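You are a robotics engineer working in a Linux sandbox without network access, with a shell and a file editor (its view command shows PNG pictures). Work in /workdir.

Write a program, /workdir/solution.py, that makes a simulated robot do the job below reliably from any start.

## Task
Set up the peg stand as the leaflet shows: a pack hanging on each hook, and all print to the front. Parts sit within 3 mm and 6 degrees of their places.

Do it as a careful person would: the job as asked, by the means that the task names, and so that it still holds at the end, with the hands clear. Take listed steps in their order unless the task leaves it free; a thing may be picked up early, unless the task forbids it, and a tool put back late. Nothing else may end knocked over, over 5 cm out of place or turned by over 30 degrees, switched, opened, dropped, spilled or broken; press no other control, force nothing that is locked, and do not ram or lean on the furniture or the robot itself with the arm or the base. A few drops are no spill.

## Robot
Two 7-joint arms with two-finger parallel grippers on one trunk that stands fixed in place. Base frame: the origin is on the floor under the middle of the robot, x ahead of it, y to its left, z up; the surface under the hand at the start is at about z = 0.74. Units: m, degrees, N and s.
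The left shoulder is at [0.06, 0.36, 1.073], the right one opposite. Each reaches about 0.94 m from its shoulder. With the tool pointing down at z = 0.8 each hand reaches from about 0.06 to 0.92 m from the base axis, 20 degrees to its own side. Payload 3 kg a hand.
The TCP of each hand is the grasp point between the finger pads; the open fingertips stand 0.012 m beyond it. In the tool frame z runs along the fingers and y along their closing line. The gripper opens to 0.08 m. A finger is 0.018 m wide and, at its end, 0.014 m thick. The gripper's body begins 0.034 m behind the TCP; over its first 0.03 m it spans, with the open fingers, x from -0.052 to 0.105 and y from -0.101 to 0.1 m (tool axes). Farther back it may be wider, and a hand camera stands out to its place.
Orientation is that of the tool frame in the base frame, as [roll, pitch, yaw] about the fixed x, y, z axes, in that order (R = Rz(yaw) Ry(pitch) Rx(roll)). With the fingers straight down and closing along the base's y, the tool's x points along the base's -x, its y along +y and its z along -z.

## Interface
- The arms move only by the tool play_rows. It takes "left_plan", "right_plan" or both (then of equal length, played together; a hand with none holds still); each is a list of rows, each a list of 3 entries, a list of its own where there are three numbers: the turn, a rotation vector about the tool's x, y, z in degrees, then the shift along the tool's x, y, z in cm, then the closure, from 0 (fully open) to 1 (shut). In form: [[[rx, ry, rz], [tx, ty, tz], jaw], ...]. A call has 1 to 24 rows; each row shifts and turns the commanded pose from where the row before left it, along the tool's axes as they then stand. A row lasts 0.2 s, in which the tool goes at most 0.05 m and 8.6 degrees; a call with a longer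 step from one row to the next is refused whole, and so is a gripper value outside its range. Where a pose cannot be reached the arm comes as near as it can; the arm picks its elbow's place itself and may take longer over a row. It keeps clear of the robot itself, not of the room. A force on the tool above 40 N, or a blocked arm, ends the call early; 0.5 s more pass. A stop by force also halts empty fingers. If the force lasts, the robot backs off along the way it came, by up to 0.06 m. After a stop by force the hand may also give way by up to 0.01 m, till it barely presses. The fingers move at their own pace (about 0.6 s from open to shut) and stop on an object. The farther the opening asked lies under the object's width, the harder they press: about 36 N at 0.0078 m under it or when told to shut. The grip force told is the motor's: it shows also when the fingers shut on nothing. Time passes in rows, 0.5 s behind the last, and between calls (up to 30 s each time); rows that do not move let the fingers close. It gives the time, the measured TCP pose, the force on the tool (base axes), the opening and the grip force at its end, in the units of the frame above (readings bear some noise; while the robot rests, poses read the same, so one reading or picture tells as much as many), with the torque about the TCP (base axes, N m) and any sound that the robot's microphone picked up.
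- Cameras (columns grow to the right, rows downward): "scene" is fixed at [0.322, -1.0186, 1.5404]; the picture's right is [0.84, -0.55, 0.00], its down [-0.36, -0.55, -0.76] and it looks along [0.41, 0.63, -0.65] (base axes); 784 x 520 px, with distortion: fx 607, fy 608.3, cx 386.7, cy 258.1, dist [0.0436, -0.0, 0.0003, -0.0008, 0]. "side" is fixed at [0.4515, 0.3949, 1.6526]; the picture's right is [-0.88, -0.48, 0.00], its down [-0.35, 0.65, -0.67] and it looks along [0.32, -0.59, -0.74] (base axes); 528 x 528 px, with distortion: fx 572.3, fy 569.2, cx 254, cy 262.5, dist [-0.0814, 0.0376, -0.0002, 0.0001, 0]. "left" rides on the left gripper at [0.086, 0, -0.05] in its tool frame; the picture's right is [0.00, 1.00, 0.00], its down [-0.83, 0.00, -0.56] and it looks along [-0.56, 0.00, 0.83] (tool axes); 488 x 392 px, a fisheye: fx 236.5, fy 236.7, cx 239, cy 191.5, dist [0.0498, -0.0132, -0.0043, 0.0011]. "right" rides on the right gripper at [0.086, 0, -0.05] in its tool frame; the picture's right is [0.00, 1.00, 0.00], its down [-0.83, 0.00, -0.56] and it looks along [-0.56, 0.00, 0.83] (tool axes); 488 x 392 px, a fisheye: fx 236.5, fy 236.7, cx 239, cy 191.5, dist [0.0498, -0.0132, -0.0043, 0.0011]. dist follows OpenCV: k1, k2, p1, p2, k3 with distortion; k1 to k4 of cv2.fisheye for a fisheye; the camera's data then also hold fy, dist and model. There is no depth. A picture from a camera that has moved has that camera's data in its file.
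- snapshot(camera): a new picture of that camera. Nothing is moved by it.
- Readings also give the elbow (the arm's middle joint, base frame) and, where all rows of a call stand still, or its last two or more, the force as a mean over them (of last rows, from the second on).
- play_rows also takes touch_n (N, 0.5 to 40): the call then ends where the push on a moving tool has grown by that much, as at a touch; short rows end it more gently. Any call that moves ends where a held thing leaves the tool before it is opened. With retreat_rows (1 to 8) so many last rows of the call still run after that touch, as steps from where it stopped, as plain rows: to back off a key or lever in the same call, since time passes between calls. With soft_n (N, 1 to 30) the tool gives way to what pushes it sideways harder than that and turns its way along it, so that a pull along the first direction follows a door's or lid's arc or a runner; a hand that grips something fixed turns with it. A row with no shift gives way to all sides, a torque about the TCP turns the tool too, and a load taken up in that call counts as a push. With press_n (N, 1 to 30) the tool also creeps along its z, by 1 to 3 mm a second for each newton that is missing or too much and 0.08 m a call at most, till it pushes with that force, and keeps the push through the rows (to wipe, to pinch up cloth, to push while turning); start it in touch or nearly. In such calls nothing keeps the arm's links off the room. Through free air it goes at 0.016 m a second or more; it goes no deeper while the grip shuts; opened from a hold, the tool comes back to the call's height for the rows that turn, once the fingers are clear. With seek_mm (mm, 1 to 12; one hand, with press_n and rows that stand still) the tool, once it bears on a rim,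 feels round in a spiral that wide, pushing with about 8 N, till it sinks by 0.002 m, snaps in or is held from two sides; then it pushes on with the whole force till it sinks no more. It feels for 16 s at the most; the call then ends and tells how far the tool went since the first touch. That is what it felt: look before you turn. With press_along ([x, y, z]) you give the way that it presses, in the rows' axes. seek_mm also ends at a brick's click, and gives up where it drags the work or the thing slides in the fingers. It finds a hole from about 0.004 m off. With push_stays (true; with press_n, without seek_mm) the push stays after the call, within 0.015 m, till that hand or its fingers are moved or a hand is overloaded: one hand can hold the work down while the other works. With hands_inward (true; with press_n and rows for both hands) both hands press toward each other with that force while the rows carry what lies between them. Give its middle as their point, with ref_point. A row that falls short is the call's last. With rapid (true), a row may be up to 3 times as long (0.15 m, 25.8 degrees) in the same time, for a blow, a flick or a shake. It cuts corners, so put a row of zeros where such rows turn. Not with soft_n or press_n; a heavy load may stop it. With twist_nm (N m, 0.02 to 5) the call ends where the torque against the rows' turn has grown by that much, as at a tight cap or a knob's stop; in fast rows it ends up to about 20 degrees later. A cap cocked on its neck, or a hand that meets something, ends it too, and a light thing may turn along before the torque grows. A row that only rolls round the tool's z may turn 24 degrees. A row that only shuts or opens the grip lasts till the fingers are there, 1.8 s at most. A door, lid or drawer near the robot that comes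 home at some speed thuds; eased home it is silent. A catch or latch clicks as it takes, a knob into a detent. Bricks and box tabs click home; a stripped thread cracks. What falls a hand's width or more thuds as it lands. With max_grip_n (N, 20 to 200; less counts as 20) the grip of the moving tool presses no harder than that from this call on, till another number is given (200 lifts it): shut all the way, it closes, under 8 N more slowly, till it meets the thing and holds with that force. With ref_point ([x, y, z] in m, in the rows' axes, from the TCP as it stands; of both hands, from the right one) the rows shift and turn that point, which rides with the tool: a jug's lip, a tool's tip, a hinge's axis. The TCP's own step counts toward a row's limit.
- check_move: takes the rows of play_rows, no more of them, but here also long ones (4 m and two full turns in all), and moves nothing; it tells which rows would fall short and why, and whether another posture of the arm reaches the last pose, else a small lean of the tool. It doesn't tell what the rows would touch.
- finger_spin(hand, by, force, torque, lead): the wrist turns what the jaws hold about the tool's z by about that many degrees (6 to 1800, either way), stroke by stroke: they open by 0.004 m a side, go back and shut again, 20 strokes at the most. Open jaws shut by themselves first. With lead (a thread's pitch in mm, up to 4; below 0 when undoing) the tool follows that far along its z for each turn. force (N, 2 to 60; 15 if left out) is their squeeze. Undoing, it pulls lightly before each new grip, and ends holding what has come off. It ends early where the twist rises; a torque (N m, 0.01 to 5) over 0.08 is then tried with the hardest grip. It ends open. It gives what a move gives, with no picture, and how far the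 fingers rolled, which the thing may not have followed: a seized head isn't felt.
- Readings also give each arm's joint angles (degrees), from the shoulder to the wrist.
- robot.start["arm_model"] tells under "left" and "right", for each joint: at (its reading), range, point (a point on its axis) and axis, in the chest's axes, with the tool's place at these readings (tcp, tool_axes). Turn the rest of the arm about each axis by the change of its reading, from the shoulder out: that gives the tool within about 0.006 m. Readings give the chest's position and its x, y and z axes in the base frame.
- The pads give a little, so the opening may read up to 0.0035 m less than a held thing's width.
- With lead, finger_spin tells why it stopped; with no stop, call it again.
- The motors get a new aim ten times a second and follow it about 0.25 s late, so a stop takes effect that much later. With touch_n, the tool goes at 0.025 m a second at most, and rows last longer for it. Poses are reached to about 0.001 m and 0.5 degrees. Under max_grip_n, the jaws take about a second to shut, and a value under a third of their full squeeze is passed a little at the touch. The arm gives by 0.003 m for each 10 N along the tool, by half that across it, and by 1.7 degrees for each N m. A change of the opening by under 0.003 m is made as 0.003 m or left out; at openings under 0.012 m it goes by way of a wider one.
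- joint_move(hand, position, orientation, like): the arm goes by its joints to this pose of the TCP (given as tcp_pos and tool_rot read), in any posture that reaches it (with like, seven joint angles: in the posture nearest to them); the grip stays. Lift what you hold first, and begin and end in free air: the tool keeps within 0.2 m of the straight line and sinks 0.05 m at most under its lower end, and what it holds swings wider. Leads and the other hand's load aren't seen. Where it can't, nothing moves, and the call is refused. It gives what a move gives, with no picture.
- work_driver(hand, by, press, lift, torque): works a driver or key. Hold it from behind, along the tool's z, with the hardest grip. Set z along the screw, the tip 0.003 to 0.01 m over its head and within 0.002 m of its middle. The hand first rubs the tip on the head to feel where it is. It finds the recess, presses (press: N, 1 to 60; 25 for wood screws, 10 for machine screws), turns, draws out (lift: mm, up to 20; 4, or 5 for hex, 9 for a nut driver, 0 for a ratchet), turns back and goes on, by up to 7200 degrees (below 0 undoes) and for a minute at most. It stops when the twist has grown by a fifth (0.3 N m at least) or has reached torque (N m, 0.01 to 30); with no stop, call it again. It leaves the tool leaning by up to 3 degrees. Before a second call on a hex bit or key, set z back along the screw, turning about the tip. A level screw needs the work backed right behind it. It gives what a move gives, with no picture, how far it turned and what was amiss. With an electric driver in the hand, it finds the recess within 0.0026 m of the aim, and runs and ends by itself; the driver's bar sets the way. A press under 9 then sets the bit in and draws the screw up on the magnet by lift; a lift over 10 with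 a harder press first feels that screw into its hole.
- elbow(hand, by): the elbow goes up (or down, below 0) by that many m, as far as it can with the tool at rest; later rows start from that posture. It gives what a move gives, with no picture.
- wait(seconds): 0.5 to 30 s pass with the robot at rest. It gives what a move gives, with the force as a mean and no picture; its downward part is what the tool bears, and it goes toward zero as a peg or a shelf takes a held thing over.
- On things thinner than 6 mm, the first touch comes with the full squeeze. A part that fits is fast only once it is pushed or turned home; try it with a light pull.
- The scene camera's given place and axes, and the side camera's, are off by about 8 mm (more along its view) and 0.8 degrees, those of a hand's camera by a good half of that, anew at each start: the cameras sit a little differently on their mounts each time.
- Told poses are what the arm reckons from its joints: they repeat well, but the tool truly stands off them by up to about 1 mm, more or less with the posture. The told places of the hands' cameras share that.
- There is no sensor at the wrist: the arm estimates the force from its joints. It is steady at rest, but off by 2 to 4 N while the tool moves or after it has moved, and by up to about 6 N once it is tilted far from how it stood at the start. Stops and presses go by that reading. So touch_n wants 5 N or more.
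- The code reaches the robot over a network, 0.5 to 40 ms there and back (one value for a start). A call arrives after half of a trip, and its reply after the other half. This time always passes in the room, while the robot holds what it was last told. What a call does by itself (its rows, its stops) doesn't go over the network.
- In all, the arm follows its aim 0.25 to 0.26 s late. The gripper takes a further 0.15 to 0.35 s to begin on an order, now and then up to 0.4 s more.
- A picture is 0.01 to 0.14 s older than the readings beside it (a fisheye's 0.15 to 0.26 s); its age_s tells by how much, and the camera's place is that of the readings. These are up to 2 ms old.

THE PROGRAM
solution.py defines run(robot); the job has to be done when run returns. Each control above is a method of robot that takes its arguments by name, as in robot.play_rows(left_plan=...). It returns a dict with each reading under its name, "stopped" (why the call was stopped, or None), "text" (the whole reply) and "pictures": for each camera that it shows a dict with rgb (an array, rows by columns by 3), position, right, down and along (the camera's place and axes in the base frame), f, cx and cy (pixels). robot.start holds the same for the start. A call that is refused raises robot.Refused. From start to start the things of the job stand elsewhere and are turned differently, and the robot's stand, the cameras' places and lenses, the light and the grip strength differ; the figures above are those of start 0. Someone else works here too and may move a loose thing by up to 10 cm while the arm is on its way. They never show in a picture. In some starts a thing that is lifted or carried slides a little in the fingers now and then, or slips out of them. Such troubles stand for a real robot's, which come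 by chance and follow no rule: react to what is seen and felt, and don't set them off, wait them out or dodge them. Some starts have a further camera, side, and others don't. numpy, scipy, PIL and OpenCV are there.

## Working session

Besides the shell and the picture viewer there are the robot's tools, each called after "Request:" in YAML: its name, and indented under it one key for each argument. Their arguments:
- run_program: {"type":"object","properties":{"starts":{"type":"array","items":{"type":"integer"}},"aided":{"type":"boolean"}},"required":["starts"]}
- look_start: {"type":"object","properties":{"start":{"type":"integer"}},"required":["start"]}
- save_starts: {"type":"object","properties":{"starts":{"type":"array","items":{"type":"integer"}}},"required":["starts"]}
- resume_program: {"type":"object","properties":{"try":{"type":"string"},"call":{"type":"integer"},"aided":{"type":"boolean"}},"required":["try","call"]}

Start 0 reads:
t: 0.0
left_tcp_pos: [0.5025, 0.2143, 1.0161]
left_tool_rot: [180.0, 0.0, 180.0]
left_contact_force: [0.0, 0.0, 0.0]
left_torque: [0.0, 0.0, 0.0]
left_gripper_width: 0.0799
left_finger_force: 0.1
left_joint angles: [11.9, -10.0, 6.3, 138.6, 1.4, 51.3, 17.2]
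left_elbow: [0.0831, 0.346, 1.398]
right_tcp_pos: [0.5026, -0.2628, 1.0432]
right_tool_rot: [-180.0, -0.1, -180.0]
right_contact_force: [0.0, 0.0, 0.0]
right_torque: [0.0, 0.0, 0.0]
right_gripper_width: 0.0799
right_finger_force: 0.1
right_joint angles: [6.7, -14.3, 5.6, 138.7, 1.7, 55.6, 11.1]
right_elbow: [0.06, -0.352, 1.3988]
chest position: [0.0002, -0.0001, 1.0729]
chest axes: [[1.0, 0.0, 0.0], [0.0, 1.0, 0.0], [0.0, 0.0, 1.0]]
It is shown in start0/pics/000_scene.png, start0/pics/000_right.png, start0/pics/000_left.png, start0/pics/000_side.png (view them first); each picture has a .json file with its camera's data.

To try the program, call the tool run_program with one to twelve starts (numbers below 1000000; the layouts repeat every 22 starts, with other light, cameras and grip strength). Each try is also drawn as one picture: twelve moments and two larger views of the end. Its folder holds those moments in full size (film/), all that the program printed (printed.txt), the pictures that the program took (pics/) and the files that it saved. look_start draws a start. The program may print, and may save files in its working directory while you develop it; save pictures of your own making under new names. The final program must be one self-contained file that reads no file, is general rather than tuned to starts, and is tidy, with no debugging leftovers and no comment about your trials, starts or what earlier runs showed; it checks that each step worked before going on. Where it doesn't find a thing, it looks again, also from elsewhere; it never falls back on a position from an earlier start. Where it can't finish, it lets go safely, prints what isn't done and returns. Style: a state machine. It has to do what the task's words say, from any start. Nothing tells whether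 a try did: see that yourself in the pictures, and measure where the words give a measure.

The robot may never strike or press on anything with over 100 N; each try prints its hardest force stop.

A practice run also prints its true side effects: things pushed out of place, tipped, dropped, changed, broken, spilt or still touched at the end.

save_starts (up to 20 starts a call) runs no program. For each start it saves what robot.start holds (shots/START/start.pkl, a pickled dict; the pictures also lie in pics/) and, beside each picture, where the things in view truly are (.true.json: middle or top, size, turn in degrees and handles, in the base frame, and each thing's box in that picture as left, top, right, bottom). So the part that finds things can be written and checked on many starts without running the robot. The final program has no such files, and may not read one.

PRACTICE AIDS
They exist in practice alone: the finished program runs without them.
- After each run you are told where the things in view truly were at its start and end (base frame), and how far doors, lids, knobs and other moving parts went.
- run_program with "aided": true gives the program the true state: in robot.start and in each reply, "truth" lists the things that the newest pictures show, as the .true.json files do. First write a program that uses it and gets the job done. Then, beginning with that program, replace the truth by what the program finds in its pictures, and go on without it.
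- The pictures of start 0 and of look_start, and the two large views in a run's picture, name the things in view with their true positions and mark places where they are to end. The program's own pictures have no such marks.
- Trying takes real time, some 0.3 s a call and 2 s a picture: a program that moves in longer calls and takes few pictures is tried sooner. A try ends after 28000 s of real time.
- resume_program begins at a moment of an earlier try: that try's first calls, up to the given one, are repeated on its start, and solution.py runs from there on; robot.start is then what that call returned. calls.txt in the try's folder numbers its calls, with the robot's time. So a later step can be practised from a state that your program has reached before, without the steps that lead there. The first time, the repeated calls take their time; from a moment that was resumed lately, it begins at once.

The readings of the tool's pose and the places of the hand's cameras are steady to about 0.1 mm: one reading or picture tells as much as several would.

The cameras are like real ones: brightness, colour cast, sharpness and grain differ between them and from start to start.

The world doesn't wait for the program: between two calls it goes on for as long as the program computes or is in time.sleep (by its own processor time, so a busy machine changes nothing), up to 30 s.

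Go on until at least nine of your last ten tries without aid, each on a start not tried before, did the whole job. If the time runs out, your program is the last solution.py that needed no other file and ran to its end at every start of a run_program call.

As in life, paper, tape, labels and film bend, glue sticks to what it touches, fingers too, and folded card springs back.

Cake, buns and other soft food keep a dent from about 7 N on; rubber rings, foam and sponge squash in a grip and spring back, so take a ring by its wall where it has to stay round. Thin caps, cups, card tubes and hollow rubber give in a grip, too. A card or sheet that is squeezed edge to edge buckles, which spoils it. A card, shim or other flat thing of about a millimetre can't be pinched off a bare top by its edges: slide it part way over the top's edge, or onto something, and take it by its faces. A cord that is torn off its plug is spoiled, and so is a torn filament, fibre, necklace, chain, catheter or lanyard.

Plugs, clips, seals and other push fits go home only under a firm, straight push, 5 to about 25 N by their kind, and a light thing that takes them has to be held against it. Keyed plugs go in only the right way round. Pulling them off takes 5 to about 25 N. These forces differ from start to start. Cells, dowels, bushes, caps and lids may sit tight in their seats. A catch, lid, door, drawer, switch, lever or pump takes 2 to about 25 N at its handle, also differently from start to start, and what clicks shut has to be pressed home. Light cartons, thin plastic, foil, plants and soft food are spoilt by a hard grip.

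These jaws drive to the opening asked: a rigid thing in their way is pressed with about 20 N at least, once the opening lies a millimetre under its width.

```bash
cd /workdir; ls -laR . | head -60; cat start0/pics/*.json; nproc; free -g; python3 -c "import cv2,scipy,numpy;print(cv2.__version__,scipy.__version__,numpy.__version__)"
```

```text
.:
total 16
drwxr-xr-x  4 agent agent 4096 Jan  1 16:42 .
drwxr-xr-x 22 root  root  4096 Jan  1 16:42 ..
drwxr-xr-x  2 agent agent 4096 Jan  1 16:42 pics
drwxr-xr-x  3 agent agent 4096 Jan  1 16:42 start0

./pics:
total 8
drwxr-xr-x 2 agent agent 4096 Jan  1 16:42 .
drwxr-xr-x 4 agent agent 4096 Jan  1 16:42 ..

./start0:
total 12
drwxr-xr-x 3 agent agent 4096 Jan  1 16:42 .
drwxr-xr-x 4 agent agent 4096 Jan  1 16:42 ..
drwxr-xr-x 2 agent agent 4096 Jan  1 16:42 pics

./start0/pics:
total 1488
drwxr-xr-x 2 agent agent   4096 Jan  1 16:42 .
drwxr-xr-x 3 agent agent   4096 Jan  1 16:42 ..
-rw-r--r-- 1 agent agent    268 Jan  1  1970 000_left.json
-rw-r--r-- 1 agent agent 238685 Jan  1  1970 000_left.png
-rw-r--r-- 1 agent agent    273 Jan  1  1970 000_right.json
-rw-r--r-- 1 agent agent 258436 Jan  1  1970 000_right.png
-rw-r--r-- 1 agent agent    273 Jan  1  1970 000_scene.json
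-rw-r--r-- 1 agent agent 549325 Jan  1  1970 000_scene.png
-rw-r--r-- 1 agent agent    277 Jan  1  1970 000_side.json
-rw-r--r-- 1 agent agent 439292 Jan  1  1970 000_side.png
{"position": [0.4165, 0.2155, 1.0665], "right": [-0.0008, 1.0, -0.0007], "down": [0.8272, 0.001, 0.562], "along": [0.562, -0.0, -0.8272], "f": 236.5, "cx": 239.0, "cy": 191.5, "fy": 236.7, "dist": [0.0498, -0.0132, -0.0043, 0.0011], "model": "fisheye", "age_s": 0.187}{"position": [0.4159, -0.2624, 1.0948], "right": [-0.0008, 1.0, -0.0012], "down": [0.828, 0.0014, 0.5607], "along": [0.5607, -0.0006, -0.828], "f": 236.5, "cx": 239.0, "cy": 191.5, "fy": 236.7, "dist": [0.0498, -0.0132, -0.0043, 0.0011], "model": "fisheye", "age_s": 0.195}{"position": [0.322, -1.0186, 1.5404], "right": [0.8364, -0.5481, 0.0], "down": [-0.3583, -0.5467, -0.7568], "along": [0.4148, 0.633, -0.6536], "f": 607.0, "cx": 386.7, "cy": 258.1, "fy": 608.3, "dist": [0.0436, -0.0, 0.0003, -0.0008, 0], "model": "radial", "age_s": 0.104}{"position": [0.4515, 0.3949, 1.6526], "right": [-0.8797, -0.4756, 0.0], "down": [-0.3523, 0.6516, -0.6717], "along": [0.3195, -0.5909, -0.7408], "f": 572.3, "cx": 254.0, "cy": 262.5, "fy": 569.2, "dist": [-0.0814, 0.0376, -0.0002, 0.0001, 0], "model": "radial", "age_s": 0.08}2
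               total        used        free      shared  buff/cache   available
Mem:               3           0           3           0           0           3
Swap:              0           0           0
4.12.0 1.16.1 2.3.5
```

View /workdir/start0/pics/000_scene.png

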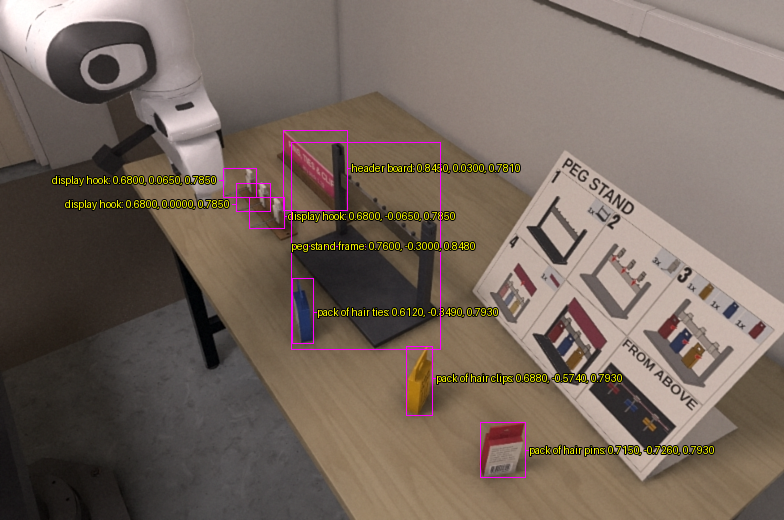

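View /workdir/start0/pics/000_right.png

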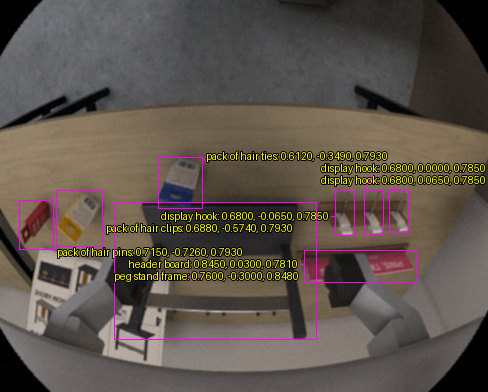

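View /workdir/start0/pics/000_left.png

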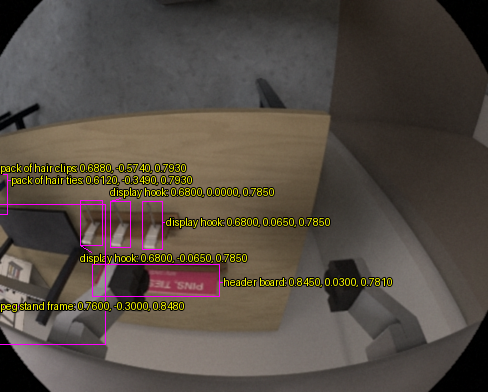

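View /workdir/start0/pics/000_side.png

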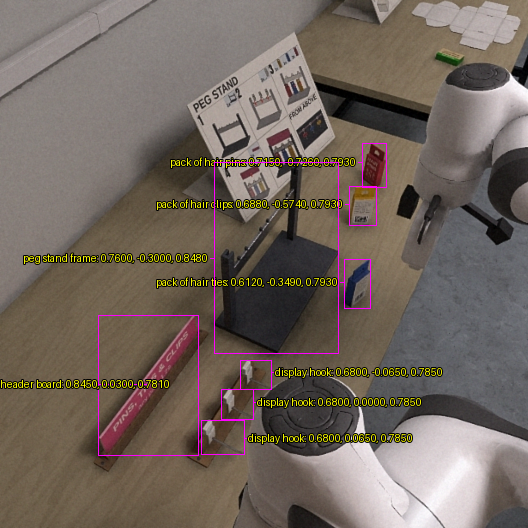

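Request:
save_starts:
  starts: [0,1,2,3,4,5,6,7,8,9,10,11,12,13,14,15,16,17,18,19]

```text
shots/0: start.pkl, pics/000_scene.true.json, pics/000_right.true.json, pics/000_left.true.json, pics/000_side.true.json
shots/1: start.pkl, pics/000_scene.true.json, pics/000_right.true.json, pics/000_left.true.json, pics/000_side.true.json
shots/2: start.pkl, pics/000_scene.true.json, pics/000_right.true.json, pics/000_left.true.json, pics/000_side.true.json
shots/3: start.pkl, pics/000_scene.true.json, pics/000_right.true.json, pics/000_left.true.json, pics/000_side.true.json
shots/4: start.pkl, pics/000_scene.true.json, pics/000_right.true.json, pics/000_left.true.json, pics/000_side.true.json
shots/5: start.pkl, pics/000_scene.true.json, pics/000_right.true.json, pics/000_left.true.json, pics/000_side.true.json
shots/6: start.pkl, pics/000_scene.true.json, pics/000_right.true.json, pics/000_left.true.json, pics/000_side.true.json
shots/7: start.pkl, pics/000_scene.true.json, pics/000_right.true.json, pics/000_left.true.json, pics/000_side.true.json
shots/8: start.pkl, pics/000_scene.true.json, pics/000_right.true.json, pics/000_left.true.json, pics/000_side.true.json
shots/9: start.pkl, pics/000_scene.true.json, pics/000_right.true.json, pics/000_left.true.json, pics/000_side.true.json
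shots/10: start.pkl, pics/000_scene.true.json, pics/000_right.true.json, pics/000_left.true.json, pics/000_side.true.json
shots/11: start.pkl, pics/000_scene.true.json, pics/000_right.true.json, pics/000_left.true.json, pics/000_side.true.json
shots/12: start.pkl, pics/000_scene.true.json, pics/000_right.true.json, pics/000_left.true.json, pics/000_side.true.json
shots/13: start.pkl, pics/000_scene.true.json, pics/000_right.true.json, pics/000_left.true.json, pics/000_side.true.json
shots/14: start.pkl, pics/000_scene.true.json, pics/000_right.true.json, pics/000_left.true.json, pics/000_side.true.json
shots/15: start.pkl, pics/000_scene.true.json, pics/000_right.true.json, pics/000_left.true.json, pics/000_side.true.json
shots/16: start.pkl, pics/000_scene.true.json, pics/000_right.true.json, pics/000_left.true.json, pics/000_side.true.json
shots/17: start.pkl, pics/000_scene.true.json, pics/000_right.true.json, pics/000_left.true.json, pics/000_side.true.json
shots/18: start.pkl, pics/000_scene.true.json, pics/000_right.true.json, pics/000_left.true.json, pics/000_side.true.json
shots/19: start.pkl, pics/000_scene.true.json, pics/000_right.true.json, pics/000_left.true.json, pics/000_side.true.json
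```

Request:
save_starts:
  starts: [20,21,22,23,24,25]

```text
shots/20: start.pkl, pics/000_scene.true.json, pics/000_right.true.json, pics/000_left.true.json, pics/000_side.true.json
shots/21: start.pkl, pics/000_scene.true.json, pics/000_right.true.json, pics/000_left.true.json, pics/000_side.true.json
shots/22: start.pkl, pics/000_scene.true.json, pics/000_right.true.json, pics/000_left.true.json, pics/000_side.true.json
shots/23: start.pkl, pics/000_scene.true.json, pics/000_right.true.json, pics/000_left.true.json, pics/000_side.true.json
shots/24: start.pkl, pics/000_scene.true.json, pics/000_right.true.json, pics/000_left.true.json, pics/000_side.true.json
shots/25: start.pkl, pics/000_scene.true.json, pics/000_right.true.json, pics/000_left.true.json, pics/000_side.true.json
```

```bash
cd /workdir; ls shots/0 shots/0/pics; cat shots/0/pics/000_scene.true.json; echo; python3 -c "
import pickle,pprint
s=pickle.load(open('shots/0/start.pkl','rb'))
for k,v in s.items():
    if k=='pictures':
        for c,p in v.items(): print(c,{a:(b if a!='rgb' else b.shape) for a,b in p.items()})
    else: print(k, pprint.pformat(v,width=200))
"
```

```text
shots/0:
pics
start.pkl

shots/0/pics:
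000_left.json
000_left.png
000_left.true.json
000_right.json
000_right.png
000_right.true.json
000_scene.json
000_scene.png
000_scene.true.json
000_side.json
000_side.png
000_side.true.json
{"time_s": 0.0, "things": [{"name": "display hook", "centre": [0.68, 0.065, 0.785], "size": [0.02, 0.075, 0.05], "yaw": -90.0, "tilt": 1, "foot_top_z": [0.759, 0.81], "box": [223, 168, 256, 197]}, {"name": "pack of hair pins", "centre": [0.715, -0.726, 0.793], "size": [0.046, 0.02, 0.106], "yaw": 155.0, "tilt": 0, "foot_top_z": [0.74, 0.846], "box": [480, 422, 525, 477]}, {"name": "display hook", "centre": [0.68, 0.0, 0.785], "size": [0.02, 0.075, 0.05], "yaw": -90.0, "tilt": 1, "foot_top_z": [0.759, 0.81], "box": [236, 183, 270, 211]}, {"name": "pack of hair ties", "centre": [0.612, -0.349, 0.793], "size": [0.046, 0.02, 0.106], "yaw": 72.0, "tilt": 0, "foot_top_z": [0.74, 0.846], "box": [292, 278, 313, 343]}, {"name": "display hook", "centre": [0.68, -0.065, 0.785], "size": [0.02, 0.075, 0.05], "yaw": -90.0, "tilt": 1, "foot_top_z": [0.759, 0.81], "box": [249, 197, 284, 228]}, {"name": "pack of hair clips", "centre": [0.688, -0.574, 0.793], "size": [0.046, 0.02, 0.106], "yaw": 31.0, "tilt": 0, "foot_top_z": [0.74, 0.846], "box": [406, 346, 432, 415]}, {"name": "header board", "centre": [0.845, 0.03, 0.781], "size": [0.28, 0.004, 0.07], "yaw": -90.0, "tilt": 0, "foot_top_z": [0.746, 0.816], "box": [283, 130, 347, 210]}, {"name": "peg stand frame", "centre": [0.76, -0.3, 0.848], "size": [0.3, 0.14, 0.216], "yaw": -90.0, "tilt": 0, "foot_top_z": [0.74, 0.956], "box": [291, 142, 440, 349]}]}
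stopped None
text ('t: 0.0\n'
 'left_tcp_pos: [0.5025, 0.2143, 1.0161]\n'
 'left_tool_rot: [180.0, 0.0, 180.0]\n'
 'left_contact_force: [0.0, 0.0, 0.0]\n'
 'left_torque: [0.0, 0.0, 0.0]\n'
 'left_gripper_width: 0.0799\n'
 'left_finger_force: 0.1\n'
 'left_joint angles: [11.9, -10.0, 6.3, 138.6, 1.4, 51.3, 17.2]\n'
 'left_elbow: [0.0831, 0.346, 1.398]\n'
 'right_tcp_pos: [0.5026, -0.2628, 1.0432]\n'
 'right_tool_rot: [-180.0, -0.1, -180.0]\n'
 'right_contact_force: [0.0, 0.0, 0.0]\n'
 'right_torque: [0.0, 0.0, 0.0]\n'
 'right_gripper_width: 0.0799\n'
 'right_finger_force: 0.1\n'
 'right_joint angles: [6.7, -14.3, 5.6, 138.7, 1.7, 55.6, 11.1]\n'
 'right_elbow: [0.06, -0.352, 1.3988]\n'
 'chest position: [0.0002, -0.0001, 1.0729]\n'
 'chest axes: [[1.0, 0.0, 0.0], [0.0, 1.0, 0.0], [0.0, 0.0, 1.0]]')
t 0.0
left_tcp_pos [0.5025, 0.2143, 1.0161]
left_tool_rot [180.0, 0.0, 180.0]
left_contact_force [0.0, 0.0, 0.0]
left_torque [0.0, 0.0, 0.0]
left_gripper_width 0.0799
left_finger_force 0.1
left_joint angles [11.9, -10.0, 6.3, 138.6, 1.4, 51.3, 17.2]
left_elbow [0.0831, 0.346, 1.398]
right_tcp_pos [0.5026, -0.2628, 1.0432]
right_tool_rot [-180.0, -0.1, -180.0]
right_contact_force [0.0, 0.0, 0.0]
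right_torque [0.0, 0.0, 0.0]
right_gripper_width 0.0799
right_finger_force 0.1
right_joint angles [6.7, -14.3, 5.6, 138.7, 1.7, 55.6, 11.1]
right_elbow [0.06, -0.352, 1.3988]
chest position [0.0002, -0.0001, 1.0729]
chest axes [[1.0, 0.0, 0.0], [0.0, 1.0, 0.0], [0.0, 0.0, 1.0]]
scene {'position': array([ 0.322 , -1.0186,  1.5404]), 'right': array([ 0.8364, -0.5481,  0.    ]), 'down': array([-0.3583, -0.5467, -0.7568]), 'along': array([ 0.4148,  0.633 , -0.6536]), 'f': 607.0, 'cx': 386.7, 'cy': 258.1, 'fy': 608.3, 'dist': array([ 0.0436, -0.    ,  0.0003, -0.0008,  0.    ]), 'model': 'radial', 'age_s': 0.104, 'rgb': (520, 784, 3)}
right {'position': array([ 0.4159, -0.2624,  1.0948]), 'right': array([-8.0e-04,  1.0e+00, -1.2e-03]), 'down': array([0.828 , 0.0014, 0.5607]), 'along': array([ 5.607e-01, -6.000e-04, -8.280e-01]), 'f': 236.5, 'cx': 239.0, 'cy': 191.5, 'fy': 236.7, 'dist': array([ 0.0498, -0.0132, -0.0043,  0.0011]), 'model': 'fisheye', 'age_s': 0.195, 'rgb': (392, 488, 3)}
left {'position': array([0.4165, 0.2155, 1.0665]), 'right': array([-8.e-04,  1.e+00, -7.e-04]), 'down': array([0.8272, 0.001 , 0.562 ]), 'along': array([ 0.562 , -0.    , -0.8272]), 'f': 236.5, 'cx': 239.0, 'cy': 191.5, 'fy': 236.7, 'dist': array([ 0.0498, -0.0132, -0.0043,  0.0011]), 'model': 'fisheye', 'age_s': 0.187, 'rgb': (392, 488, 3)}
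side {'position': array([0.4515, 0.3949, 1.6526]), 'right': array([-0.8797, -0.4756,  0.    ]), 'down': array([-0.3523,  0.6516, -0.6717]), 'along': array([ 0.3195, -0.5909, -0.7408]), 'f': 572.3, 'cx': 254.0, 'cy': 262.5, 'fy': 569.2, 'dist': array([-0.0814,  0.0376, -0.0002,  0.0001,  0.    ]), 'model': 'radial', 'age_s': 0.08, 'rgb': (528, 528, 3)}
arm_model {'left': {'at': [11.89, -10.05, 6.26, 138.65, 1.39, 51.34, 17.16],
          'axis': [[0.0, 0.0, -1.0], [0.206, 0.9786, 0.0], [0.1707, -0.0359, -0.9847], [0.3098, 0.9506, 0.019], [-0.7461, 0.2307, 0.6246], [0.2955, 0.9553, 0.0001], [-0.0001, -0.0001, 1.0]],
          'point': [[0.06, 0.36, 0.0], [0.06, 0.36, 0.0], [0.0061, 0.3714, 0.3112], [0.0832, 0.3459, 0.3255], [0.4183, 0.2402, 0.15], [0.4183, 0.2402, 0.15], [0.5024, 0.2142, 0.043]],
          'range': [[-164.0, 164.0], [-99.0, 99.0], [-164.0, 164.0], [6.0, 174.0], [-164.0, 164.0], [-33.0, 179.0], [-209.0, 119.0]],
          'slides': [False, False, False, False, False, False, False],
          'tcp': [0.5024, 0.2142, -0.057],
          'tool_axes': [[-1.0, 0.0004, -0.0001], [0.0004, 1.0, 0.0001], [0.0001, 0.0001, -1.0]]},
 'right': {'at': [6.65, -14.32, 5.55, 138.73, 1.67, 55.64, 11.11],
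           'axis': [[0.0, 0.0, 1.0], [-0.1159, 0.9933, 0.0], [-0.2457, -0.0287, 0.9689], [-0.2084, 0.9777, -0.0239], [0.8092, 0.1586, -0.5658], [-0.1923, 0.9813, 0.0001], [-0.0016, -0.0002, -1.0]],
           'point': [[0.06, -0.36, 0.0], [0.06, -0.36, 0.0], [-0.0177, -0.3691, 0.3062], [0.0604, -0.3519, 0.3265], [0.4165, -0.2797, 0.1772], [0.4165, -0.2797, 0.1772], [0.5027, -0.2628, 0.0701]],
           'range': [[-164.0, 164.0], [-99.0, 99.0], [-164.0, 164.0], [6.0, 174.0], [-164.0, 164.0], [-33.0, 179.0], [-209.0, 119.0]],
           'slides': [False, False, False, False, False, False, False],
           'tcp': [0.5025, -0.2628, -0.0299],
           'tool_axes': [[-1.0, 0.0003, 0.0016], [0.0003, 1.0, -0.0002], [-0.0016, -0.0002, -1.0]]}}
```

```bash
cd /workdir; mkdir -p tmp; cat > tools.py <<'E'
import pickle, json, numpy as np, cv2, glob, os
def start(n): return pickle.load(open(f'/workdir/shots/{n}/start.pkl','rb'))
def truth(n):
    th={}
    out=[]
    for f in sorted(glob.glob(f'/workdir/shots/{n}/pics/*.true.json')):
        for t in json.load(open(f))['things']:
            k=(t['name'],tuple(t['centre']))
            if k not in th: th[k]=t
    return sorted(th.values(),key=lambda t:(t['name'],t['centre'][1]))
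def save(name,rgb): cv2.imwrite(f'/workdir/tmp/{name}.png',np.ascontiguousarray(rgb[...,::-1]) if rgb.ndim==3 else rgb)
def grid(ims,cols):
    h=max(i.shape[0] for i in ims); w=max(i.shape[1] for i in ims)
    rows=(len(ims)+cols-1)//cols
    o=np.zeros((rows*h,cols*w,3),np.uint8)
    for k,i in enumerate(ims):
        if i.ndim==2: i=np.dstack([i]*3)
        o[k//cols*h:k//cols*h+i.shape[0],k%cols*w:k%cols*w+i.shape[1]]=i
    return o
E
python3 -c "
from tools import *
for n in range(26):
    s=start(n)
    print('==',n,list(s['pictures']),s['left_tcp_pos'],s['right_tcp_pos'],s['chest position'],s['pictures']['scene']['position'],s['pictures']['scene']['rgb'].shape,s['pictures']['right']['rgb'].shape,s['pictures']['right']['model'])
    for t in truth(n): print('  ',t['name'],t['centre'],t['size'],t['yaw'],t['tilt'],t['foot_top_z'])
" | cut -c1-200 | head -130
```

```text
== 0 ['scene', 'right', 'left', 'side'] [0.5025, 0.2143, 1.0161] [0.5026, -0.2628, 1.0432] [0.0002, -0.0001, 1.0729] [ 0.322  -1.0186  1.5404] (520, 784, 3) (392, 488, 3) fisheye
   display hook [0.68, -0.065, 0.785] [0.02, 0.075, 0.05] -90.0 1 [0.759, 0.81]
   display hook [0.68, 0.0, 0.785] [0.02, 0.075, 0.05] -90.0 1 [0.759, 0.81]
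   display hook [0.68, 0.065, 0.785] [0.02, 0.075, 0.05] -90.0 1 [0.759, 0.81]
   header board [0.845, 0.03, 0.781] [0.28, 0.004, 0.07] -90.0 0 [0.746, 0.816]
   pack of hair clips [0.688, -0.574, 0.793] [0.046, 0.02, 0.106] 31.0 0 [0.74, 0.846]
   pack of hair pins [0.715, -0.726, 0.793] [0.046, 0.02, 0.106] 155.0 0 [0.74, 0.846]
   pack of hair ties [0.612, -0.349, 0.793] [0.046, 0.02, 0.106] 72.0 0 [0.74, 0.846]
   peg stand frame [0.76, -0.3, 0.848] [0.3, 0.14, 0.216] -90.0 0 [0.74, 0.956]
== 1 ['scene', 'right', 'left', 'side'] [0.4698, 0.2902, 1.094] [0.5854, -0.11, 1.0988] [0.0001, 0.0001, 1.0731] [ 0.4229 -1.1193  1.7367] (520, 784, 3) (392, 488, 3) fisheye
   display hook [0.68, 0.085, 0.785] [0.02, 0.075, 0.05] -90.0 1 [0.759, 0.81]
   display hook [0.68, 0.15, 0.785] [0.02, 0.075, 0.05] -90.0 1 [0.759, 0.81]
   display hook [0.68, 0.215, 0.785] [0.02, 0.075, 0.05] -90.0 1 [0.759, 0.81]
   header board [0.845, 0.18, 0.781] [0.28, 0.004, 0.07] -90.0 0 [0.746, 0.816]
   pack of hair clips [0.812, -0.442, 0.793] [0.046, 0.02, 0.106] 36.0 0 [0.74, 0.846]
   pack of hair pins [0.662, -0.374, 0.793] [0.046, 0.02, 0.106] 126.0 0 [0.74, 0.846]
   pack of hair ties [0.639, -0.136, 0.793] [0.046, 0.02, 0.106] -110.0 0 [0.74, 0.846]
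   peg stand frame [0.76, -0.15, 0.848] [0.3, 0.14, 0.216] -90.0 0 [0.74, 0.956]
== 2 ['scene', 'right', 'left', 'side'] [0.5633, 0.1678, 1.0352] [0.5279, -0.2565, 1.0352] [-0.0001, -0.0002, 1.0731] [ 0.0105 -0.7454  1.4283] (520, 784, 3) (392, 488, 3) fisheye
   display hook [0.68, -0.065, 0.785] [0.02, 0.075, 0.05] -90.0 1 [0.759, 0.81]
   display hook [0.68, 0.0, 0.785] [0.02, 0.075, 0.05] -90.0 1 [0.759, 0.81]
   display hook [0.68, 0.065, 0.785] [0.02, 0.075, 0.05] -90.0 1 [0.759, 0.81]
   header board [0.845, 0.03, 0.781] [0.28, 0.004, 0.07] -90.0 0 [0.746, 0.816]
   pack of hair clips [0.654, -0.625, 0.793] [0.046, 0.02, 0.106] -23.0 0 [0.74, 0.846]
   pack of hair pins [0.65, -0.561, 0.793] [0.046, 0.02, 0.106] 9.0 0 [0.74, 0.846]
   pack of hair ties [0.565, -0.737, 0.793] [0.046, 0.02, 0.106] -123.0 0 [0.74, 0.846]
   peg stand frame [0.76, -0.3, 0.848] [0.3, 0.14, 0.216] -90.0 0 [0.74, 0.956]
== 3 ['scene', 'right', 'left', 'side'] [0.5414, 0.2784, 1.0531] [0.5577, -0.2919, 1.0877] [0.0001, 0.0001, 1.0731] [ 0.0043 -1.4235  2.0193] (520, 784, 3) (392, 488, 3) fisheye
   display hook [0.68, -0.015, 0.785] [0.02, 0.075, 0.05] -90.0 1 [0.759, 0.81]
   display hook [0.68, 0.05, 0.785] [0.02, 0.075, 0.05] -90.0 1 [0.759, 0.81]
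   display hook [0.68, 0.115, 0.785] [0.02, 0.075, 0.05] -90.0 1 [0.759, 0.81]
   header board [0.845, 0.08, 0.781] [0.28, 0.004, 0.07] -90.0 0 [0.746, 0.816]
   pack of hair clips [0.587, -0.475, 0.793] [0.046, 0.02, 0.106] -23.0 0 [0.74, 0.846]
   pack of hair pins [0.646, -0.611, 0.793] [0.046, 0.02, 0.106] 96.0 0 [0.74, 0.846]
   pack of hair ties [0.71, -0.507, 0.793] [0.046, 0.02, 0.106] -129.0 0 [0.74, 0.846]
   peg stand frame [0.76, -0.25, 0.848] [0.3, 0.14, 0.216] -90.0 0 [0.74, 0.956]
== 4 ['scene', 'right', 'left', 'side'] [0.483, 0.1889, 1.0454] [0.5212, -0.2927, 1.0449] [0.0, 0.0, 1.0731] [ 0.436  -1.2508  1.908 ] (520, 784, 3) (392, 488, 3) fisheye
   display hook [0.68, -0.065, 0.785] [0.02, 0.075, 0.05] -90.0 1 [0.759, 0.81]
   display hook [0.68, 0.0, 0.785] [0.02, 0.075, 0.05] -90.0 1 [0.759, 0.81]
   display hook [0.68, 0.065, 0.785] [0.02, 0.075, 0.05] -90.0 1 [0.759, 0.81]
   header board [0.845, 0.03, 0.781] [0.28, 0.004, 0.07] -90.0 0 [0.746, 0.816]
   pack of hair clips [0.637, -0.329, 0.793] [0.046, 0.02, 0.106] -2.0 0 [0.74, 0.846]
   pack of hair pins [0.669, -0.555, 0.793] [0.046, 0.02, 0.106] 117.0 0 [0.74, 0.846]
   pack of hair ties [0.807, -0.551, 0.793] [0.046, 0.02, 0.106] 17.0 0 [0.74, 0.846]
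   peg stand frame [0.76, -0.3, 0.848] [0.3, 0.14, 0.216] -90.0 0 [0.74, 0.956]
== 5 ['scene', 'right', 'left', 'side'] [0.6306, 0.2941, 1.0478] [0.6123, -0.2107, 1.0435] [-0.0, -0.0, 1.073] [-0.0478  0.2691  1.4564] (520, 784, 3) (392, 488, 3) fisheye
   display hook [0.68, -0.015, 0.785] [0.02, 0.075, 0.05] -90.0 1 [0.759, 0.81]
   display hook [0.68, 0.05, 0.785] [0.02, 0.075, 0.05] -90.0 1 [0.759, 0.81]
   display hook [0.68, 0.115, 0.785] [0.02, 0.075, 0.05] -90.0 1 [0.759, 0.81]
   header board [0.845, 0.08, 0.781] [0.28, 0.004, 0.07] -90.0 0 [0.746, 0.816]
   pack of hair clips [0.77, -0.531, 0.793] [0.046, 0.02, 0.106] 116.0 0 [0.74, 0.846]
   pack of hair pins [0.731, -0.783, 0.793] [0.046, 0.02, 0.106] -157.0 0 [0.74, 0.846]
   pack of hair ties [0.6, -0.489, 0.793] [0.046, 0.02, 0.106] -150.0 0 [0.74, 0.846]
   peg stand frame [0.76, -0.25, 0.848] [0.3, 0.14, 0.216] -90.0 0 [0.74, 0.956]
== 6 ['scene', 'right', 'left', 'side'] [0.5736, 0.3062, 1.0572] [0.5397, -0.2176, 1.0171] [-0.0001, -0.0001, 1.0729] [ 0.364  -1.091   1.4468] (520, 784, 3) (392, 488, 3) fisheye
   display hook [0.68, -0.015, 0.785] [0.02, 0.075, 0.05] -90.0 1 [0.759, 0.81]
   display hook [0.68, 0.05, 0.785] [0.02, 0.075, 0.05] -90.0 1 [0.759, 0.81]
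   display hook [0.68, 0.115, 0.785] [0.02, 0.075, 0.05] -90.0 1 [0.759, 0.81]
   header board [0.845, 0.08, 0.781] [0.28, 0.004, 0.07] -90.0 0 [0.746, 0.816]
   pack of hair clips [0.611, -0.417, 0.793] [0.046, 0.02, 0.106] -54.0 0 [0.74, 0.846]
   pack of hair pins [0.787, -0.565, 0.793] [0.046, 0.02, 0.106] -45.0 0 [0.74, 0.846]
   pack of hair ties [0.773, -0.684, 0.793] [0.046, 0.02, 0.106] -175.0 0 [0.74, 0.846]
   peg stand frame [0.76, -0.25, 0.848] [0.3, 0.14, 0.216] -90.0 0 [0.74, 0.956]
== 7 ['scene', 'right', 'left', 'side'] [0.5937, 0.2061, 1.0956] [0.5257, -0.1924, 1.0834] [-0.0, 0.0001, 1.0731] [ 0.9915 -0.8453  1.6233] (520, 784, 3) (392, 488, 3) fisheye
   display hook [0.68, -0.015, 0.785] [0.02, 0.075, 0.05] -90.0 1 [0.759, 0.81]
   display hook [0.68, 0.05, 0.785] [0.02, 0.075, 0.05] -90.0 1 [0.759, 0.81]
   display hook [0.68, 0.115, 0.785] [0.02, 0.075, 0.05] -90.0 1 [0.759, 0.81]
   header board [0.845, 0.08, 0.781] [0.28, 0.004, 0.07] -90.0 0 [0.746, 0.816]
   pack of hair clips [0.719, -0.525, 0.793] [0.046, 0.02, 0.106] -113.0 0 [0.74, 0.846]
   pack of hair pins [0.817, -0.567, 0.793] [0.046, 0.02, 0.106] -58.0 0 [0.74, 0.846]
   pack of hair ties [0.692, -0.638, 0.793] [0.046, 0.02, 0.106] -70.0 0 [0.74, 0.846]
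   peg stand frame [0.76, -0.25, 0.848] [0.3, 0.14, 0.216] -90.0 0 [0.74, 0.956]
== 8 ['scene', 'right', 'left', 'side'] [0.48, 0.246, 1.1008] [0.621, -0.1422, 1.0193] [0.0, 0.0001, 1.073] [ 0.2775 -1.2352  1.6325] (520, 784, 3) (392, 488, 3) fisheye
   display hook [0.68, 0.085, 0.785] [0.02, 0.075, 0.05] -90.0 1 [0.759, 0.81]
   display hook [0.68, 0.15, 0.785] [0.02, 0.075, 0.05] -90.0 1 [0.759, 0.81]
   display hook [0.68, 0.215, 0.785] [0.02, 0.075, 0.05] -90.0 1 [0.759, 0.81]
   header board [0.845, 0.18, 0.781] [0.28, 0.004, 0.07] -90.0 0 [0.746, 0.816]
   pack of hair clips [0.881, -0.31, 0.793] [0.046, 0.02, 0.106] 105.0 0 [0.74, 0.846]
   pack of hair pins [0.804, -0.52, 0.793] [0.046, 0.02, 0.106] -131.0 0 [0.74, 0.846]
   pack of hair ties [0.616, -0.091, 0.793] [0.046, 0.02, 0.106] -146.0 0 [0.74, 0.846]
   peg stand frame [0.76, -0.15, 0.848] [0.3, 0.14, 0.216] -90.0 0 [0.74, 0.956]
== 9 ['scene', 'right', 'left', 'side'] [0.5281, 0.1802, 1.1025] [0.6145, -0.2762, 1.0811] [-0.0001, 0.0001, 1.0728] [ 0.1378 -1.3933  1.5978] (520, 784, 3) (392, 488, 3) fisheye
   display hook [0.68, -0.015, 0.785] [0.02, 0.075, 0.05] -90.0 1 [0.759, 0.81]
   display hook [0.68, 0.05, 0.785] [0.02, 0.075, 0.05] -90.0 1 [0.759, 0.81]
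   display hook [0.68, 0.115, 0.785] [0.02, 0.075, 0.05] -90.0 1 [0.759, 0.81]
   header board [0.845, 0.08, 0.781] [0.28, 0.004, 0.07] -90.0 0 [0.746, 0.816]
   pack of hair clips [0.651, -0.611, 0.793] [0.046, 0.02, 0.106] -151.0 0 [0.74, 0.846]
   pack of hair pins [0.726, -0.688, 0.793] [0.046, 0.02, 0.106] 149.0 0 [0.74, 0.846]
   pack of hair ties [0.726, -0.481, 0.793] [0.046, 0.02, 0.106] 107.0 0 [0.74, 0.846]
   peg stand frame [0.76, -0.25, 0.848] [0.3, 0.14, 0.216] -90.0 0 [0.74, 0.956]
== 10 ['scene', 'right', 'left', 'side'] [0.6414, 0.2102, 1.0328] [0.518, -0.2375, 1.0404] [-0.0001, -0.0001, 1.073] [ 0.3555 -0.8543  1.7296] (520, 784, 3) (392, 488, 3) fisheye
   display hook [0.68, -0.015, 0.785] [0.02, 0.075, 0.05] -90.0 1 [0.759, 0.81]
   display hook [0.68, 0.05, 0.785] [0.02, 0.075, 0.05] -90.0 1 [0.759, 0.81]
   display hook [0.68, 0.115, 0.785] [0.02, 0.075, 0.05] -90.0 1 [0.759, 0.81]
   header board [0.845, 0.08, 0.781] [0.28, 0.004, 0.07] -90.0 0 [0.746, 0.816]
   pack of hair clips [0.579, -0.423, 0.793] [0.046, 0.02, 0.106] -3.0 0 [0.74, 0.846]
   pack of hair pins [0.632, -0.496, 0.793] [0.046, 0.02, 0.106] -39.0 0 [0.74, 0.846]
   pack of hair ties [0.564, -0.216, 0.793] [0.046, 0.02, 0.106] 95.0 0 [0.74, 0.846]
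   peg stand frame [0.76, -0.25, 0.848] [0.3, 0.14, 0.216] -90.0 0 [0.74, 0.956]
== 11 ['scene', 'right', 'left', 'side'] [0.551, 0.2088, 1.1116] [0.5716, -0.1909, 1.0977] [0.0001, -0.0, 1.073] [ 0.4346 -1.0697  1.4206] (520, 784, 3) (392, 488, 3) fisheye
   display hook [0.68, -0.015, 0.785] [0.02, 0.075, 0.05] -90.0 1 [0.759, 0.81]
   display hook [0.68, 0.05, 0.785] [0.02, 0.075, 0.05] -90.0 1 [0.759, 0.81]
   display hook [0.68, 0.115, 0.785] [0.02, 0.075, 0.05] -90.0 1 [0.759, 0.81]
   header board [0.845, 0.08, 0.781] [0.28, 0.004, 0.07] -90.0 0 [0.746, 0.816]
   pack of hair clips [0.81, -0.527, 0.793] [0.046, 0.02, 0.106] -163.0 0 [0.74, 0.846]
   pack of hair pins [0.736, -0.46, 0.793] [0.046, 0.02, 0.106] 40.0 0 [0.74, 0.846]
   pack of hair ties [0.716, -0.715, 0.793] [0.046, 0.02, 0.106] -17.0 0 [0.74, 0.846]
   peg stand frame [0.76, -0.25, 0.848] [0.3, 0.14, 0.216] -90.0 0 [0.74, 0.956]
== 12 ['scene', 'right', 'left', 'side'] [0.5795, 0.3089, 1.0124] [0.5945, -0.2208, 1.095] [-0.0002, 0.0001, 1.073] [ 1.0701 -0.7596  1.6757] (520, 784, 3) (392, 488, 3) fisheye
   display hook [0.73, -0.015, 0.785] [0.02, 0.075, 0.05] -90.0 1 [0.759, 0.81]
   display hook [0.73, 0.05, 0.785] [0.02, 0.075, 0.05] -90.0 1 [0.759, 0.81]
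   display hook [0.73, 0.115, 0.785] [0.02, 0.075, 0.05] -90.0 1 [0.759, 0.81]
   header board [0.895, 0.08, 0.781] [0.28, 0.004, 0.07] -90.0 0 [0.746, 0.816]
   pack of hair clips [0.667, -0.464, 0.793] [0.046, 0.02, 0.106] 28.0 0 [0.74, 0.846]
   pack of hair pins [0.791, -0.532, 0.793] [0.046, 0.02, 0.106] 144.0 0 [0.74, 0.846]
   pack of hair ties [0.608, -0.57, 0.793] [0.046, 0.02, 0.106] 163.0 0 [0.74, 0.846]
   peg stand frame [0.81, -0.25, 0.848] [0.3, 0.14, 0.216] -90.0 0 [0.74, 0.956]
== 13 ['scene', 'right', 'left', 'side'] [0.5592, 0.3071, 1.0481] [0.5924, -0.2737, 1.0929] [-0.0001, 0.0001, 1.073] [ 0.9193 -0.8245  1.6514] (520, 784, 3) (392, 488, 3) fisheye
   display hook [0.68, 0.035, 0.785] [0.02, 0.075, 0.05] -90.0 1 [0.759, 0.81]
   display hook [0.68, 0.1, 0.785] [0.02, 0.075, 0.05] -90.0 1 [0.759, 0.81]
   display hook [0.68, 0.165, 0.785] [0.02, 0.075, 0.05] -90.0 1 [0.759, 0.81]
   header board [0.845, 0.13, 0.781] [0.28, 0.004, 0.07] -90.0 0 [0.746, 0.816]
   pack of hair clips [0.652, -0.55, 0.793] [0.046, 0.02, 0.106] 1.0 0 [0.74, 0.846]
   pack of hair pins [0.811, -0.478, 0.793] [0.046, 0.02, 0.106] 90.0 0 [0.74, 0.846]
   pack of hair ties [0.62, -0.14, 0.793] [0.046, 0.02, 0.106] 62.0 0 [0.74, 0.846]
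   peg stand frame [0.76, -0.2, 0.848] [0.3, 0.14, 0.216] -90.0 0 [0.74, 0.956]
== 14 ['scene', 'right', 'left', 'side'] [0.5753, 0.2673, 1.0454] [0.5384, -0.2086, 1.0612] [-0.0001, 0.0001, 1.0729] [ 0.4379 -0.9595  1.6315] (520, 784, 3) (392, 488, 3) fisheye
   display hook [0.68, -0.015, 0.785] [0.02, 0.075, 0.05] -90.0 1 [0.759, 0.81]
   display hook [0.68, 0.05, 0.785] [0.02, 0.075, 0.05] -90.0 1 [0.759, 0.81]
   display hook [0.68, 0.115, 0.785] [0.02, 0.075, 0.05] -90.0 1 [0.759, 0.81]
```

```bash
cd /workdir; python3 -c "
from tools import *
for k in range(0,24,6):
    save(f'scenes{k}',grid([start(n)['pictures']['scene']['rgb'] for n in range(k,k+6)],2))
"
```

```text
(no output)
```

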